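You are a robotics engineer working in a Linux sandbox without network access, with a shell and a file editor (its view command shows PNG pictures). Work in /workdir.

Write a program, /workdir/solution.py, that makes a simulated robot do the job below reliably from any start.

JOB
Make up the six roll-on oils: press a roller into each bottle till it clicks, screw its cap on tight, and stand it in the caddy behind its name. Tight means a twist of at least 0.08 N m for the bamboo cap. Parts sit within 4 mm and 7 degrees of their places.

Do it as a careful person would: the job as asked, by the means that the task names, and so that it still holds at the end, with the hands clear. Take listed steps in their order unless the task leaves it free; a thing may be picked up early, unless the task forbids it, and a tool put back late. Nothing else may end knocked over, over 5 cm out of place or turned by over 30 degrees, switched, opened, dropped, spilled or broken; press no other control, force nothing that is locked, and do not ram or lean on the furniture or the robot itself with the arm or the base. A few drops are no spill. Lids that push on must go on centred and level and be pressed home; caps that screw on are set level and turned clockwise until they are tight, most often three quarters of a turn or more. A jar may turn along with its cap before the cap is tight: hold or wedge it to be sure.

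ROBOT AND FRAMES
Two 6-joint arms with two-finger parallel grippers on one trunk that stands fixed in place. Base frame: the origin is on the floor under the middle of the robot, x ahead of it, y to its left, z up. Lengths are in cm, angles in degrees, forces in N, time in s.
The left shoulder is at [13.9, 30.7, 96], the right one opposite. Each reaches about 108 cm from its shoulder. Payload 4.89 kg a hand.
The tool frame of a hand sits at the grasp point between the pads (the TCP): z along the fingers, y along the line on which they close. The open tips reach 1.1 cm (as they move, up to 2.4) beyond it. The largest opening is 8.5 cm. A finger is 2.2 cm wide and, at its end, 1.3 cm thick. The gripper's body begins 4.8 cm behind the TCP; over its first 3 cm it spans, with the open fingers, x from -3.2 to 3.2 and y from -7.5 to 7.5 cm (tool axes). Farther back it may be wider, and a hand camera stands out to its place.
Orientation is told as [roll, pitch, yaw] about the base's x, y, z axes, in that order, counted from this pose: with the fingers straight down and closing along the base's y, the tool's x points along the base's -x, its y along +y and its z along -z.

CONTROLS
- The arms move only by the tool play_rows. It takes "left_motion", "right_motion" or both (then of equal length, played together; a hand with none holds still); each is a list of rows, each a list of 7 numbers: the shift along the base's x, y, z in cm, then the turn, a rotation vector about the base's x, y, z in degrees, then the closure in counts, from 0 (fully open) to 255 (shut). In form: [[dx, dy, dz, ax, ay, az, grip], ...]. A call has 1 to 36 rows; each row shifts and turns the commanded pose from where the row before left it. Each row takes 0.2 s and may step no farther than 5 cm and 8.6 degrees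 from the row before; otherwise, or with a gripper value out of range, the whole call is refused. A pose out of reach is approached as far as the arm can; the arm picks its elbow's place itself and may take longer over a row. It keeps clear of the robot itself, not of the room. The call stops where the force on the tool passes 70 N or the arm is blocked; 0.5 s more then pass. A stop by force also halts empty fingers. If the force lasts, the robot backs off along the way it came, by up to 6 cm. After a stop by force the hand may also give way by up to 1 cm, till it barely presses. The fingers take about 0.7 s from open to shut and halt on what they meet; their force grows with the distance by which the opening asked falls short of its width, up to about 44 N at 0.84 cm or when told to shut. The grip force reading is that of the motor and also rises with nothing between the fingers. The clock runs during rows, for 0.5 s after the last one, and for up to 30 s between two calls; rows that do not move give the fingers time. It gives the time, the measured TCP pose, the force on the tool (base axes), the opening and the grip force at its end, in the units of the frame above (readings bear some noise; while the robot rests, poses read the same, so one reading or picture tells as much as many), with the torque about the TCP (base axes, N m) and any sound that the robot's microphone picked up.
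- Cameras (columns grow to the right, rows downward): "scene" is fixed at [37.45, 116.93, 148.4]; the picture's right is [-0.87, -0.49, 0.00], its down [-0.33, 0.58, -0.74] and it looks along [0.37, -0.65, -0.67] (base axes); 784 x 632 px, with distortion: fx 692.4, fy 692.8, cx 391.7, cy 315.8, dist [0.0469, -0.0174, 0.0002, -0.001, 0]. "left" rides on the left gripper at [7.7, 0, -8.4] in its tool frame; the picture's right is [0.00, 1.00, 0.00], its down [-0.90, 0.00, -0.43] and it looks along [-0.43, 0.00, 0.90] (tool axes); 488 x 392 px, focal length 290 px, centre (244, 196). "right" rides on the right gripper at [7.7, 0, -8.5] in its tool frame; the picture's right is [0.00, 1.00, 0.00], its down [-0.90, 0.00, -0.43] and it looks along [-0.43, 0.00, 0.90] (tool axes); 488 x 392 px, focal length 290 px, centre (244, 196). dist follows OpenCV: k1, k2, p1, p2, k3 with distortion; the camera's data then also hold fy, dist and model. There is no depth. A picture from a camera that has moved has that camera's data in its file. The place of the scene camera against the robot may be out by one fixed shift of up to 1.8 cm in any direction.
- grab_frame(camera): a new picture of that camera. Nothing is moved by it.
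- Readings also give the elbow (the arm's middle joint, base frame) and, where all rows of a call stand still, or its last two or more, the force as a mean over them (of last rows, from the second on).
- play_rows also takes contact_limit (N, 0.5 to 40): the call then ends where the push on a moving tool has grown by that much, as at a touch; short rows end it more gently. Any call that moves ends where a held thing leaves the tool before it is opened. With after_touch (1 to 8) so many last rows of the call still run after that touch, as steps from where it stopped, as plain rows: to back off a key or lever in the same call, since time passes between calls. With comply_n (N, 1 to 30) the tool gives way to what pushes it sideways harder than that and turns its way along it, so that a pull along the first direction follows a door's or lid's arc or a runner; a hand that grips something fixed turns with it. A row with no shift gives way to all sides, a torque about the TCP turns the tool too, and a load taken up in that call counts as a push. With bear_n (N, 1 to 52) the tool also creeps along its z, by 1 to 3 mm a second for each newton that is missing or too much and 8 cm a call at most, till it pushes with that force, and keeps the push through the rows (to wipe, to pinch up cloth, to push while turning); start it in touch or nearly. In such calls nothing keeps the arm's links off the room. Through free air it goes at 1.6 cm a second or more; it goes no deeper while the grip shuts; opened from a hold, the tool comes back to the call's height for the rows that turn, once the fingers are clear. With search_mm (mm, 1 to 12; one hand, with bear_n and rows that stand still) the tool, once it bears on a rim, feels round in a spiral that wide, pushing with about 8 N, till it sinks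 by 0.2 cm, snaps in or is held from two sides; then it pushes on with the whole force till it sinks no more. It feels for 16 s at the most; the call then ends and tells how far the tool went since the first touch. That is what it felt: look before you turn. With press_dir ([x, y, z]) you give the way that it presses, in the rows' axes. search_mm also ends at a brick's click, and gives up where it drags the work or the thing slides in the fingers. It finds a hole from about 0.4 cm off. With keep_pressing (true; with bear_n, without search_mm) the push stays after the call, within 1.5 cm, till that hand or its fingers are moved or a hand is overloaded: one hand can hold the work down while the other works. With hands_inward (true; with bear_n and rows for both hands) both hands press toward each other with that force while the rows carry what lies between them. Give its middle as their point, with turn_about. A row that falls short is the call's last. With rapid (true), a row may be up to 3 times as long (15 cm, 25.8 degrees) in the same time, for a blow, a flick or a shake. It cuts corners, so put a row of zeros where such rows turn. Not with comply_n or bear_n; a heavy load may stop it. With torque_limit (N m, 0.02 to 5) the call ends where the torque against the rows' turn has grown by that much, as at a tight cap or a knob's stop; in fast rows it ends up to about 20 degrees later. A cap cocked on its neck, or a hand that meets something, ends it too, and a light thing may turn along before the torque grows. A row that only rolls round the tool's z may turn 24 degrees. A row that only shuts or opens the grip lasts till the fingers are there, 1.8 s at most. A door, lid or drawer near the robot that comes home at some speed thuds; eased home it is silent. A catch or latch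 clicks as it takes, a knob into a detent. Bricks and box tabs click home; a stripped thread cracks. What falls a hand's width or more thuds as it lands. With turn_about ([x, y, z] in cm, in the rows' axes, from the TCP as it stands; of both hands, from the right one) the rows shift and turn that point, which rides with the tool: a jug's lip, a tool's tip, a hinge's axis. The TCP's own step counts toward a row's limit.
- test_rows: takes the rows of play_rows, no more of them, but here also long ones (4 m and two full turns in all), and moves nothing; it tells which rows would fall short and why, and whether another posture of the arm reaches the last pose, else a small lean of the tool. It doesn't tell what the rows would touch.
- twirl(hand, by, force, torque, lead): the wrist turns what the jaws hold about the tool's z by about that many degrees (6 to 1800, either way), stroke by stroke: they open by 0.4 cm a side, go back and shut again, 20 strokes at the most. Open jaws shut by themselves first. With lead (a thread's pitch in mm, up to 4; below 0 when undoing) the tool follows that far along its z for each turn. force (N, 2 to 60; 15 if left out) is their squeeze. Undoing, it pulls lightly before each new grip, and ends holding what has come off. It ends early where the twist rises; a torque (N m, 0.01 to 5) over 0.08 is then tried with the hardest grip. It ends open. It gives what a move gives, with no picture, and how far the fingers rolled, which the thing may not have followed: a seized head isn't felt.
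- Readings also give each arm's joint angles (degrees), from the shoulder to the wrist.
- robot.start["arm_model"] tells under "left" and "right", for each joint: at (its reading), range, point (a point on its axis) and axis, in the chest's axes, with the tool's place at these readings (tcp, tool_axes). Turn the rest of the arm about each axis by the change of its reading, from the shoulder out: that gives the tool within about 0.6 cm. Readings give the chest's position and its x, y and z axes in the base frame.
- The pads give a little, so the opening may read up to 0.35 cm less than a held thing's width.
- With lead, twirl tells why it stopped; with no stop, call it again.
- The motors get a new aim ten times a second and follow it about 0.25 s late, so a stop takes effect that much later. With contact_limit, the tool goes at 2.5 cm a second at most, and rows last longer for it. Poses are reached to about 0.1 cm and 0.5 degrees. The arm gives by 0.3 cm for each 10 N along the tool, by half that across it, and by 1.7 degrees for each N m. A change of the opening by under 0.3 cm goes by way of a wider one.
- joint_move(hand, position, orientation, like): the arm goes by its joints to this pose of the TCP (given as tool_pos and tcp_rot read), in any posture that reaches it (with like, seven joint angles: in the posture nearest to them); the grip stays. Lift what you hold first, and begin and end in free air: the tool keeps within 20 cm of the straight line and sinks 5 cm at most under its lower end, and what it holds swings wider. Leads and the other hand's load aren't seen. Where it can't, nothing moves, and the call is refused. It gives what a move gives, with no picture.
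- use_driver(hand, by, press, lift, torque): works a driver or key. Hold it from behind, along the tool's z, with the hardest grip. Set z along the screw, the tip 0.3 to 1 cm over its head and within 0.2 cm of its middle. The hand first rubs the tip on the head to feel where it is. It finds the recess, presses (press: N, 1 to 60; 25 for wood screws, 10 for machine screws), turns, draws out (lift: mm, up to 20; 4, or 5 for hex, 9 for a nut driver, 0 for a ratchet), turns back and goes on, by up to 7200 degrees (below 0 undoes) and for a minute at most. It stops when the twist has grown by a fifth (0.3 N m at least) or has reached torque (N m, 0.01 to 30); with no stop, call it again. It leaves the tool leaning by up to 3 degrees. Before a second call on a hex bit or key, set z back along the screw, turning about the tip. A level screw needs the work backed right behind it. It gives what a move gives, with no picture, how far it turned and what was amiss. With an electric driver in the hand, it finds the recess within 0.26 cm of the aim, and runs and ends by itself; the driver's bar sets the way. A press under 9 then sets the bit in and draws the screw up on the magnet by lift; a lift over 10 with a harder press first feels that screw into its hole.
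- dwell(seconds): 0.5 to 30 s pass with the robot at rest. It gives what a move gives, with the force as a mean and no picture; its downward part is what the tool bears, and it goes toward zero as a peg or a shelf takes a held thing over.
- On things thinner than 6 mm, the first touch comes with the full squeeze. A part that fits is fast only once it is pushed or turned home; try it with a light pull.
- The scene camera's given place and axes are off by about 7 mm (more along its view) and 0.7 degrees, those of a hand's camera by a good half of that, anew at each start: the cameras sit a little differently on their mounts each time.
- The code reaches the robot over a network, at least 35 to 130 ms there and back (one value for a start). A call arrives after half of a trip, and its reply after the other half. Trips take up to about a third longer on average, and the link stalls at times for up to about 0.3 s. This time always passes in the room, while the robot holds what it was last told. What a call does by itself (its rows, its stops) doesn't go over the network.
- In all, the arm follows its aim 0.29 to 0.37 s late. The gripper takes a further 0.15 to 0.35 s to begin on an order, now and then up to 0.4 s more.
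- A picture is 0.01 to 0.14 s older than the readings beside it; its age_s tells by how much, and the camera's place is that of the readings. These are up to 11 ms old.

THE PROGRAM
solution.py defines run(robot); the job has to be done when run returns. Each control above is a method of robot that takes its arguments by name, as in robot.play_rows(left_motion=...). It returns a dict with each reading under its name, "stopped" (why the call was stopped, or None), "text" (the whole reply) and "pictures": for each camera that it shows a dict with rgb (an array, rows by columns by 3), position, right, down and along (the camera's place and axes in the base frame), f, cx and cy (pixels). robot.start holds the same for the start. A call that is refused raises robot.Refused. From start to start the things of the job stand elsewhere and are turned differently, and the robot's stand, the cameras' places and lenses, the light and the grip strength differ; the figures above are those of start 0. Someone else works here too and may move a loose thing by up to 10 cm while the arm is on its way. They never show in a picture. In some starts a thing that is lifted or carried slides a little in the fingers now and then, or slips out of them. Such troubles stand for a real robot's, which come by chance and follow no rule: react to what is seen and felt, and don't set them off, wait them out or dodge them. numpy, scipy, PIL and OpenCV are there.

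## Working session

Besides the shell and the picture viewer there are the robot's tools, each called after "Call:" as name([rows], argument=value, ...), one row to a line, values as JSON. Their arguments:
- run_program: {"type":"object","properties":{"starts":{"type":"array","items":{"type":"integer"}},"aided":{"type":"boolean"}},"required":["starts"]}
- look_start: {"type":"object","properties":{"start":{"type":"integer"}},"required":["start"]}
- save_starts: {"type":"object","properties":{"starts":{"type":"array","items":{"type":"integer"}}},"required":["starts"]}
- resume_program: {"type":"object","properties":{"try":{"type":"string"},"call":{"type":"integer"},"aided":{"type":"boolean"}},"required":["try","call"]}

Start 0 reads:
clock: 0.0
left_tool_pos: [50.64, 56.8, 106.25]
left_tcp_rot: [0.0, 0.0, 0.0]
left_ft_force: [0.0, 0.9, 0.2]
left_wrist_torque: [-0.02, 0.0, -0.03]
left_gripper_width: 8.51
left_gripper_force: 0.1
left_joint angles: [-34.9, -4.5, 0.0, 106.1, 101.6, 90.0, -34.9]
left_elbow: [3.51, 39.35, 138.13]
right_tool_pos: [56.04, 0.95, 101.92]
right_tcp_rot: [0.0, -0.1, 0.0]
right_ft_force: [0.5, 0.4, 0.3]
right_wrist_torque: [0.01, 0.0, 0.05]
right_gripper_width: 8.5
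right_gripper_force: 0.0
right_joint angles: [28.9, 22.7, 0.0, 80.7, 103.5, 90.0, 28.9]
right_elbow: [20.04, -33.41, 135.04]
chest position: [-0.01, 0.01, 96.0]
chest axes: [[1.0, 0.0, 0.0], [0.0, 1.0, 0.0], [0.0, 0.0, 1.0]]
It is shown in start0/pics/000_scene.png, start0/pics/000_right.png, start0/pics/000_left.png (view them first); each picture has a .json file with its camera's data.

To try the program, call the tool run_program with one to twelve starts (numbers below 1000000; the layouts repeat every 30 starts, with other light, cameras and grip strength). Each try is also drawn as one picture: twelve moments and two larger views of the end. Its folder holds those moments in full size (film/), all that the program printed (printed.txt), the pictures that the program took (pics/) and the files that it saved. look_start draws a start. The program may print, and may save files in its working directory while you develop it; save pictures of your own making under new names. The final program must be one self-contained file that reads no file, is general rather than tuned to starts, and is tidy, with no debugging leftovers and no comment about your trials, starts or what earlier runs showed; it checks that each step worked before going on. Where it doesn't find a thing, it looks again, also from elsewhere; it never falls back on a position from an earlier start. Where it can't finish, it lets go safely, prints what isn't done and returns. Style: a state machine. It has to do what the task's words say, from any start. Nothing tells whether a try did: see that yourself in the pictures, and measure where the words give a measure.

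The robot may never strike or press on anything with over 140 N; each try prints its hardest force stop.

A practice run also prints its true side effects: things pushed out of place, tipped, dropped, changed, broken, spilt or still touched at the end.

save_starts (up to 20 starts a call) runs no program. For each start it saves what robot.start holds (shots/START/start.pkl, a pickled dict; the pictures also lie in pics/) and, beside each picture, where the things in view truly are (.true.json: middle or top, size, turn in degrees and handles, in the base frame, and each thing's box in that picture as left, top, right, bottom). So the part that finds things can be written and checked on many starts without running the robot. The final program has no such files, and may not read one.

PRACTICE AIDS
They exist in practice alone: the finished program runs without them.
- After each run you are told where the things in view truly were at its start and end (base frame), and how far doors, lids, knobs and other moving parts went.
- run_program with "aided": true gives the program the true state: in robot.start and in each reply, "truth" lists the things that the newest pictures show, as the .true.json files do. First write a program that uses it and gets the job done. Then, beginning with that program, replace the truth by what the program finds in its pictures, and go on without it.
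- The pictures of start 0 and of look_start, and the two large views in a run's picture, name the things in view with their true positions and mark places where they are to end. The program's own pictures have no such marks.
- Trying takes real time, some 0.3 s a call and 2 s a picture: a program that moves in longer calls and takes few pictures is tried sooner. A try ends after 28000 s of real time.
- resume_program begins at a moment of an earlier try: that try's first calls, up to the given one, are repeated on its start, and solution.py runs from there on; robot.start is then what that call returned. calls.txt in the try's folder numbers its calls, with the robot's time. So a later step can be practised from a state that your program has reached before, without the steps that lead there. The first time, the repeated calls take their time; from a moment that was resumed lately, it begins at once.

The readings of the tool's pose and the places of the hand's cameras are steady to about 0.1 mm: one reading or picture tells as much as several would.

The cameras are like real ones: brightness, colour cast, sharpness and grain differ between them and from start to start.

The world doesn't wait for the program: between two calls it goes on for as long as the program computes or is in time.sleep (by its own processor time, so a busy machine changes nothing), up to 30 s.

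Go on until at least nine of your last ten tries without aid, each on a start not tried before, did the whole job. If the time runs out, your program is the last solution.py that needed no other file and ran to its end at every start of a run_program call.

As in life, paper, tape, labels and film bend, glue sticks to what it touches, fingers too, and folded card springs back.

```bash
cd /workdir; ls -laR . | head -50; nproc; free -g; python3 -c "import numpy, scipy, cv2, PIL; print(numpy.__version__, scipy.__version__, cv2.__version__, PIL.__version__)"; python3 --version; pip list 2>/dev/null
```

```text
.:
total 16
drwxr-xr-x  4 agent agent 4096 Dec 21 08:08 .
drwxr-xr-x 22 root  root  4096 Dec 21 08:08 ..
drwxr-xr-x  2 agent agent 4096 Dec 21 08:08 pics
drwxr-xr-x  3 agent agent 4096 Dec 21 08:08 start0

./pics:
total 8
drwxr-xr-x 2 agent agent 4096 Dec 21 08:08 .
drwxr-xr-x 4 agent agent 4096 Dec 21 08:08 ..

./start0:
total 12
drwxr-xr-x 3 agent agent 4096 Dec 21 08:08 .
drwxr-xr-x 4 agent agent 4096 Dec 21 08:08 ..
drwxr-xr-x 2 agent agent 4096 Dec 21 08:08 pics

./start0/pics:
total 1100
drwxr-xr-x 2 agent agent   4096 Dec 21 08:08 .
drwxr-xr-x 3 agent agent   4096 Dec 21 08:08 ..
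-rw-r--r-- 1 agent agent    193 Jan  1  1970 000_left.json
-rw-r--r-- 1 agent agent 244031 Jan  1  1970 000_left.png
-rw-r--r-- 1 agent agent    191 Jan  1  1970 000_right.json
-rw-r--r-- 1 agent agent 209898 Jan  1  1970 000_right.png
-rw-r--r-- 1 agent agent    273 Jan  1  1970 000_scene.json
-rw-r--r-- 1 agent agent 646477 Jan  1  1970 000_scene.png
2
               total        used        free      shared  buff/cache   available
Mem:               3           0           3           0           0           3
Swap:              0           0           0
2.3.5 1.16.1 4.12.0 12.3.0
Python 3.13.15
```

View /workdir/start0/pics/000_scene.png

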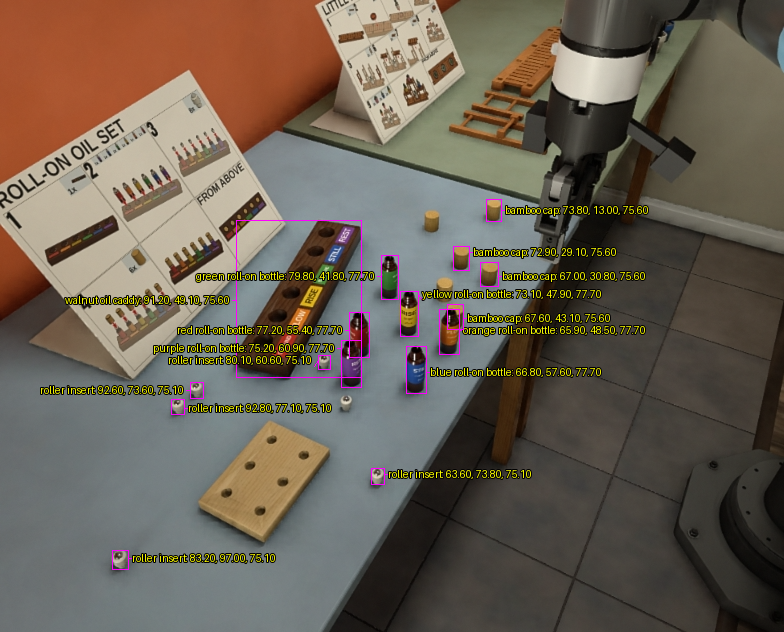

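View /workdir/start0/pics/000_right.png

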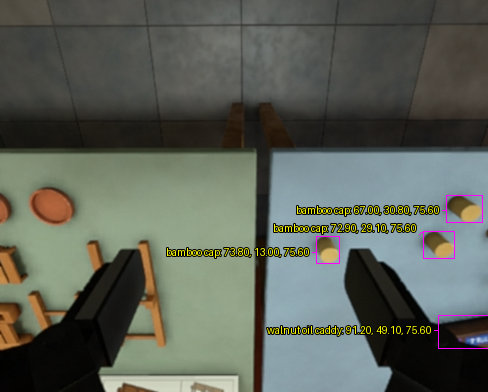

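View /workdir/start0/pics/000_left.png

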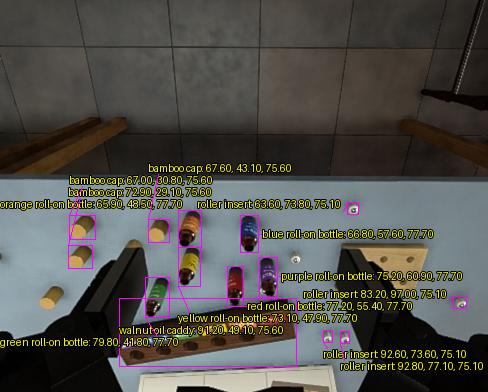

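Call:
save_starts(starts=[0,1,2,3,4,5,6,7,8,9,10,11,12,13,14,15,16,17,18,19])

```text
shots/0: start.pkl, pics/000_scene.true.json, pics/000_right.true.json, pics/000_left.true.json
shots/1: start.pkl, pics/000_scene.true.json, pics/000_right.true.json, pics/000_left.true.json
shots/2: start.pkl, pics/000_scene.true.json, pics/000_right.true.json, pics/000_left.true.json
shots/3: start.pkl, pics/000_scene.true.json, pics/000_right.true.json, pics/000_left.true.json
shots/4: start.pkl, pics/000_scene.true.json, pics/000_right.true.json, pics/000_left.true.json
shots/5: start.pkl, pics/000_scene.true.json, pics/000_right.true.json, pics/000_left.true.json
shots/6: start.pkl, pics/000_scene.true.json, pics/000_right.true.json, pics/000_left.true.json
shots/7: start.pkl, pics/000_scene.true.json, pics/000_right.true.json, pics/000_left.true.json
shots/8: start.pkl, pics/000_scene.true.json, pics/000_right.true.json, pics/000_left.true.json
shots/9: start.pkl, pics/000_scene.true.json, pics/000_right.true.json, pics/000_left.true.json
shots/10: start.pkl, pics/000_scene.true.json, pics/000_right.true.json, pics/000_left.true.json
shots/11: start.pkl, pics/000_scene.true.json, pics/000_right.true.json, pics/000_left.true.json
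shots/12: start.pkl, pics/000_scene.true.json, pics/000_right.true.json, pics/000_left.true.json
shots/13: start.pkl, pics/000_scene.true.json, pics/000_right.true.json, pics/000_left.true.json
shots/14: start.pkl, pics/000_scene.true.json, pics/000_right.true.json, pics/000_left.true.json
shots/15: start.pkl, pics/000_scene.true.json, pics/000_right.true.json, pics/000_left.true.json
shots/16: start.pkl, pics/000_scene.true.json, pics/000_right.true.json, pics/000_left.true.json
shots/17: start.pkl, pics/000_scene.true.json, pics/000_right.true.json, pics/000_left.true.json
shots/18: start.pkl, pics/000_scene.true.json, pics/000_right.true.json, pics/000_left.true.json
shots/19: start.pkl, pics/000_scene.true.json, pics/000_right.true.json, pics/000_left.true.json
```

```bash
cd /workdir; cat start0/pics/*.json; ls -R shots | head -30
```

```text
{"position": [42.91, 56.79, 114.61], "right": [0.0003, 1.0, 0.0011], "down": [0.9028, -0.0007, 0.4301], "along": [0.4301, 0.0009, -0.9028], "f": 290.1, "cx": 244.0, "cy": 196.0, "age_s": 0.113}{"position": [48.28, 1.03, 110.41], "right": [0.0004, 1.0, 0.0015], "down": [0.9025, -0.001, 0.4307], "along": [0.4307, 0.0012, -0.9025], "f": 290.1, "cx": 244.0, "cy": 196.0, "age_s": 0.124}{"position": [37.45, 116.93, 148.4], "right": [-0.8706, -0.492, 0.0], "down": [-0.3293, 0.5827, -0.743], "along": [0.3655, -0.6468, -0.6693], "f": 692.4, "cx": 391.7, "cy": 315.8, "fy": 692.8, "dist": [0.0469, -0.0174, 0.0002, -0.001, 0], "model": "radial", "age_s": 0.129}shots:
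0
1
10
11
12
13
14
15
16
17
18
19
2
3
4
5
6
7
8
9

shots/0:
pics
start.pkl

shots/0/pics:
000_left.json
000_left.png
000_left.true.json
```

```bash
cd /workdir; cat shots/0/pics/000_scene.true.json; echo; cat shots/0/pics/000_left.true.json; python3 -c "
import pickle
d=pickle.load(open('shots/0/start.pkl','rb'))
for k,v in d.items():
    if k=='pictures':
        for c,p in v.items(): print(c,{a:(b if a!='rgb' else b.shape) for a,b in p.items()})
    else: print(k,':',v)
"
```

```text
{"time_s": 0.0, "things": [{"name": "walnut oil caddy", "centre": [91.2, 49.1, 75.6], "size": [35.0, 8.0, 3.2], "yaw": -76.0, "tilt": 0, "foot_top_z": [74.0, 77.2], "box": [236, 220, 361, 377]}, {"name": "red roll-on bottle", "centre": [77.2, 55.4, 77.7], "size": [2.6, 2.6, 7.4], "yaw": -46.0, "tilt": 0, "foot_top_z": [74.0, 81.4], "box": [349, 312, 369, 357]}, {"name": "orange roll-on bottle", "centre": [65.9, 48.5, 77.7], "size": [2.6, 2.6, 7.4], "yaw": 58.0, "tilt": 0, "foot_top_z": [74.0, 81.4], "box": [439, 309, 459, 354]}, {"name": "yellow roll-on bottle", "centre": [73.1, 47.9, 77.7], "size": [2.6, 2.6, 7.4], "yaw": 28.0, "tilt": 0, "foot_top_z": [74.0, 81.4], "box": [400, 291, 418, 336]}, {"name": "green roll-on bottle", "centre": [79.8, 41.8, 77.7], "size": [2.6, 2.6, 7.4], "yaw": 107.0, "tilt": 0, "foot_top_z": [74.0, 81.4], "box": [381, 255, 398, 299]}, {"name": "blue roll-on bottle", "centre": [66.8, 57.6, 77.7], "size": [2.6, 2.6, 7.4], "yaw": -114.0, "tilt": 0, "foot_top_z": [74.0, 81.4], "box": [406, 346, 426, 393]}, {"name": "purple roll-on bottle", "centre": [75.2, 60.9, 77.7], "size": [2.6, 2.6, 7.4], "yaw": -91.0, "tilt": 0, "foot_top_z": [74.0, 81.4], "box": [341, 340, 361, 387]}, {"name": "roller insert", "centre": [63.6, 73.8, 75.1], "size": [1.5, 1.5, 2.2], "yaw":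 -122.0, "tilt": 0, "foot_top_z": [74.0, 76.2], "box": [371, 468, 384, 484]}, {"name": "bamboo cap", "centre": [72.9, 29.1, 75.6], "size": [2.6, 2.6, 3.1], "yaw": -96.0, "tilt": 0, "foot_top_z": [74.0, 77.1], "box": [453, 246, 469, 270]}, {"name": "roller insert", "centre": [80.1, 60.6, 75.1], "size": [1.5, 1.5, 2.2], "yaw": 129.0, "tilt": 0, "foot_top_z": [74.0, 76.2], "box": [318, 355, 330, 369]}, {"name": "bamboo cap", "centre": [67.0, 30.8, 75.6], "size": [2.6, 2.6, 3.1], "yaw": -120.0, "tilt": 0, "foot_top_z": [74.0, 77.1], "box": [480, 262, 498, 286]}, {"name": "roller insert", "centre": [92.6, 73.6, 75.1], "size": [1.5, 1.5, 2.2], "yaw": 145.0, "tilt": 0, "foot_top_z": [74.0, 76.2], "box": [190, 382, 203, 398]}, {"name": "bamboo cap", "centre": [73.8, 13.0, 75.6], "size": [2.6, 2.6, 3.1], "yaw": -70.0, "tilt": 0, "foot_top_z": [74.0, 77.1], "box": [486, 199, 501, 221]}, {"name": "roller insert", "centre": [92.8, 77.1, 75.1], "size": [1.5, 1.5, 2.2], "yaw": -95.0, "tilt": 0, "foot_top_z": [74.0, 76.2], "box": [171, 399, 184, 414]}, {"name": "bamboo cap", "centre": [67.6, 43.1, 75.6], "size": [2.6, 2.6, 3.1], "yaw": -103.0, "tilt": 0, "foot_top_z": [74.0, 77.1], "box": [447, 304, 463, 329]}, {"name": "roller insert", "centre": [83.2, 97.0, 75.1], "size": [1.5, 1.5, 2.2], "yaw": 85.0, "tilt": 0, "foot_top_z": [74.0, 76.2], "box": [112, 550, 128, 569]}]}
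{"time_s": 0.0, "things": [{"name": "walnut oil caddy", "centre": [91.2, 49.1, 75.6], "size": [35.0, 8.0, 3.2], "yaw": -76.0, "tilt": 0, "foot_top_z": [74.0, 77.2], "box": [119, 298, 296, 366]}, {"name": "red roll-on bottle", "centre": [77.2, 55.4, 77.7], "size": [2.6, 2.6, 7.4], "yaw": -46.0, "tilt": 0, "foot_top_z": [74.0, 81.4], "box": [227, 266, 243, 306]}, {"name": "orange roll-on bottle", "centre": [65.9, 48.5, 77.7], "size": [2.6, 2.6, 7.4], "yaw": 58.0, "tilt": 0, "foot_top_z": [74.0, 81.4], "box": [178, 210, 201, 247]}, {"name": "yellow roll-on bottle", "centre": [73.1, 47.9, 77.7], "size": [2.6, 2.6, 7.4], "yaw": 28.0, "tilt": 0, "foot_top_z": [74.0, 81.4], "box": [178, 247, 200, 286]}, {"name": "green roll-on bottle", "centre": [79.8, 41.8, 77.7], "size": [2.6, 2.6, 7.4], "yaw": 107.0, "tilt": 0, "foot_top_z": [74.0, 81.4], "box": [145, 277, 169, 317]}, {"name": "blue roll-on bottle", "centre": [66.8, 57.6, 77.7], "size": [2.6, 2.6, 7.4], "yaw": -114.0, "tilt": 0, "foot_top_z": [74.0, 81.4], "box": [240, 215, 258, 252]}, {"name": "purple roll-on bottle", "centre": [75.2, 60.9, 77.7], "size": [2.6, 2.6, 7.4], "yaw": -91.0, "tilt": 0, "foot_top_z": [74.0, 81.4], "box": [259, 257, 277, 297]}, {"name": "roller insert", "centre": [63.6, 73.8, 75.1], "size": [1.5, 1.5, 2.2], "yaw": -122.0, "tilt": 0, "foot_top_z": [74.0, 76.2], "box": [347, 202, 358, 214]}, {"name": "bamboo cap", "centre": [72.9, 29.1, 75.6], "size": [2.6, 2.6, 3.1], "yaw": -96.0, "tilt": 0, "foot_top_z": [74.0, 77.1], "box": [68, 245, 92, 268]}, {"name": "roller insert", "centre": [80.1, 60.6, 75.1], "size": [1.5, 1.5, 2.2], "yaw": 129.0, "tilt": 0, "foot_top_z": [74.0, 76.2]}, {"name": "bamboo cap", "centre": [67.0, 30.8, 75.6], "size": [2.6, 2.6, 3.1], "yaw": -120.0, "tilt": 0, "foot_top_z": [74.0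, 77.1], "box": [69, 215, 95, 239]}, {"name": "roller insert", "centre": [92.6, 73.6, 75.1], "size": [1.5, 1.5, 2.2], "yaw": 145.0, "tilt": 0, "foot_top_z": [74.0, 76.2], "box": [323, 330, 332, 342]}, {"name": "bamboo cap", "centre": [73.8, 13.0, 75.6], "size": [2.6, 2.6, 3.1], "yaw": -70.0, "tilt": 0, "foot_top_z": [74.0, 77.1]}, {"name": "roller insert", "centre": [92.8, 77.1, 75.1], "size": [1.5, 1.5, 2.2], "yaw": -95.0, "tilt": 0, "foot_top_z": [74.0, 76.2], "box": [340, 331, 349, 343]}, {"name": "bamboo cap", "centre": [67.6, 43.1, 75.6], "size": [2.6, 2.6, 3.1], "yaw": -103.0, "tilt": 0, "foot_top_z": [74.0, 77.1], "box": [148, 219, 169, 242]}, {"name": "roller insert", "centre": [83.2, 97.0, 75.1], "size": [1.5, 1.5, 2.2], "yaw": 85.0, "tilt": 0, "foot_top_z": [74.0, 76.2], "box": [453, 296, 466, 308]}]}stopped : None
text : clock: 0.0
left_tool_pos: [50.64, 56.8, 106.25]
left_tcp_rot: [0.0, 0.0, 0.0]
left_ft_force: [0.0, 0.9, 0.2]
left_wrist_torque: [-0.02, 0.0, -0.03]
left_gripper_width: 8.51
left_gripper_force: 0.1
left_joint angles: [-34.9, -4.5, 0.0, 106.1, 101.6, 90.0, -34.9]
left_elbow: [3.51, 39.35, 138.13]
right_tool_pos: [56.04, 0.95, 101.92]
right_tcp_rot: [0.0, -0.1, 0.0]
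right_ft_force: [0.5, 0.4, 0.3]
right_wrist_torque: [0.01, 0.0, 0.05]
right_gripper_width: 8.5
right_gripper_force: 0.0
right_joint angles: [28.9, 22.7, 0.0, 80.7, 103.5, 90.0, 28.9]
right_elbow: [20.04, -33.41, 135.04]
chest position: [-0.01, 0.01, 96.0]
chest axes: [[1.0, 0.0, 0.0], [0.0, 1.0, 0.0], [0.0, 0.0, 1.0]]
clock : 0.0
left_tool_pos : [50.64, 56.8, 106.25]
left_tcp_rot : [0.0, 0.0, 0.0]
left_ft_force : [0.0, 0.9, 0.2]
left_wrist_torque : [-0.02, 0.0, -0.03]
left_gripper_width : 8.51
left_gripper_force : 0.1
left_joint angles : [-34.9, -4.5, 0.0, 106.1, 101.6, 90.0, -34.9]
left_elbow : [3.51, 39.35, 138.13]
right_tool_pos : [56.04, 0.95, 101.92]
right_tcp_rot : [0.0, -0.1, 0.0]
right_ft_force : [0.5, 0.4, 0.3]
right_wrist_torque : [0.01, 0.0, 0.05]
right_gripper_width : 8.5
right_gripper_force : 0.0
right_joint angles : [28.9, 22.7, 0.0, 80.7, 103.5, 90.0, 28.9]
right_elbow : [20.04, -33.41, 135.04]
chest position : [-0.01, 0.01, 96.0]
chest axes : [[1.0, 0.0, 0.0], [0.0, 1.0, 0.0], [0.0, 0.0, 1.0]]
scene {'position': array([ 37.45, 116.93, 148.4 ]), 'right': array([-0.8706, -0.492 ,  0.    ]), 'down': array([-0.3293,  0.5827, -0.743 ]), 'along': array([ 0.3655, -0.6468, -0.6693]), 'f': 692.4, 'cx': 391.7, 'cy': 315.8, 'fy': 692.8, 'dist': array([ 0.0469, -0.0174,  0.0002, -0.001 ,  0.    ]), 'model': 'radial', 'age_s': 0.129, 'rgb': (632, 784, 3)}
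right {'position': array([ 48.28,   1.03, 110.41]), 'right': array([4.0e-04, 1.0e+00, 1.5e-03]), 'down': array([ 0.9025, -0.001 ,  0.4307]), 'along': array([ 0.4307,  0.0012, -0.9025]), 'f': 290.1, 'cx': 244.0, 'cy': 196.0, 'age_s': 0.124, 'rgb': (392, 488, 3)}
left {'position': array([ 42.91,  56.79, 114.61]), 'right': array([3.0e-04, 1.0e+00, 1.1e-03]), 'down': array([ 9.028e-01, -7.000e-04,  4.301e-01]), 'along': array([ 4.301e-01,  9.000e-04, -9.028e-01]), 'f': 290.1, 'cx': 244.0, 'cy': 196.0, 'age_s': 0.113, 'rgb': (392, 488, 3)}
arm_model : {'left': {'at': [-34.9, -4.51, 0.0, 106.14, 101.63, 90.0, -34.9], 'range': [[-170.0, 170.0], [-95.0, 112.0], [0.0, 0.0], [2.0, 164.0], [-66.0, 273.0], [-170.0, 170.0], [-175.0, 175.0]], 'point': [[6.0, 42.0, 0.0], [13.9, 30.68, 0.0], [13.9, 30.68, 0.0], [3.66, 39.51, 42.37], [35.15, 61.48, 34.47], [42.41, 51.06, 34.47], [50.62, 56.79, 24.47]], 'axis': [[0.0, 0.0, -1.0], [-0.5722, 0.8201, 0.0], [0.0, 0.0, 0.0], [-0.5722, 0.8201, 0.0], [0.5722, -0.8201, 0.0], [0.8201, 0.5722, 0.0], [-0.0001, 0.0, 1.0]], 'slides': [False, False, False, False, False, False, False], 'tcp': [50.62, 56.79, 10.26], 'tool_axes': [[-1.0, 0.0, -0.0001], [0.0, 1.0, 0.0], [0.0001, 0.0, -1.0]]}, 'right': {'at': [28.91, 22.73, 0.0, 80.67, 103.46, 90.01, 28.9], 'range': [[-170.0, 170.0], [-95.0, 112.0], [0.0, 0.0], [2.0, 164.0], [-66.0, 273.0], [-170.0, 170.0], [-175.0, 175.0]], 'point': [[6.0, -42.0, 0.0], [-0.67, -29.92, 0.0], [-0.67, -29.92, 0.0], [20.03, -33.45, 39.2], [53.42, -15.01, 30.12], [47.28, -3.9, 30.12], [56.04, 0.94, 20.13]], 'axis': [[0.0, 0.0, 1.0], [-0.4835, 0.8754, 0.0], [0.0, 0.0, 0.0], [-0.4835, 0.8754, 0.0], [0.4835, -0.8754, 0.0], [-0.8754, -0.4835, -0.0011], [0.0011, 0.0003, -1.0]], 'slides': [False, False, False, False, False, False, False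], 'tcp': [56.06, 0.95, 5.93], 'tool_axes': [[-1.0, -0.0003, -0.0011], [-0.0003, 1.0, 0.0003], [0.0011, 0.0003, -1.0]]}}
```

View /workdir/shots/0/pics/000_scene.png

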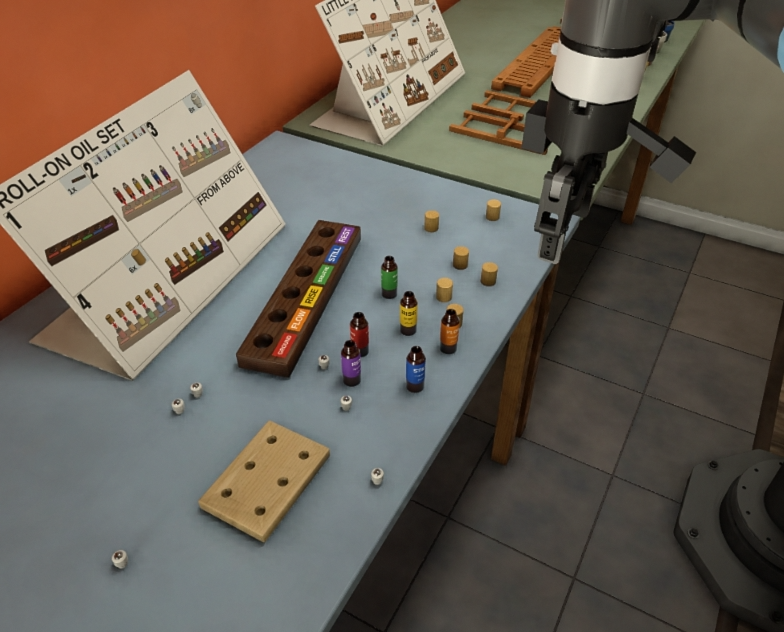

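```bash
cd /workdir; mkdir -p v; python3 -c "
from PIL import Image
im=Image.open('shots/0/pics/000_scene.png')
im.crop((0,60,300,390)).resize((1200,1320),Image.LANCZOS).save('v/card.png')
im.crop((160,190,520,450)).resize((1440,1040),Image.LANCZOS).save('v/things.png')
for k in range(0,20,4):
    W=Image.new('RGB',(784*2,632*2))
    for i in range(4):
        W.paste(Image.open(f'shots/{k+i}/pics/000_scene.png'),(784*(i%2),632*(i//2)))
    W.save(f'v/m{k}.png')
"
```

```text
(no output)
```

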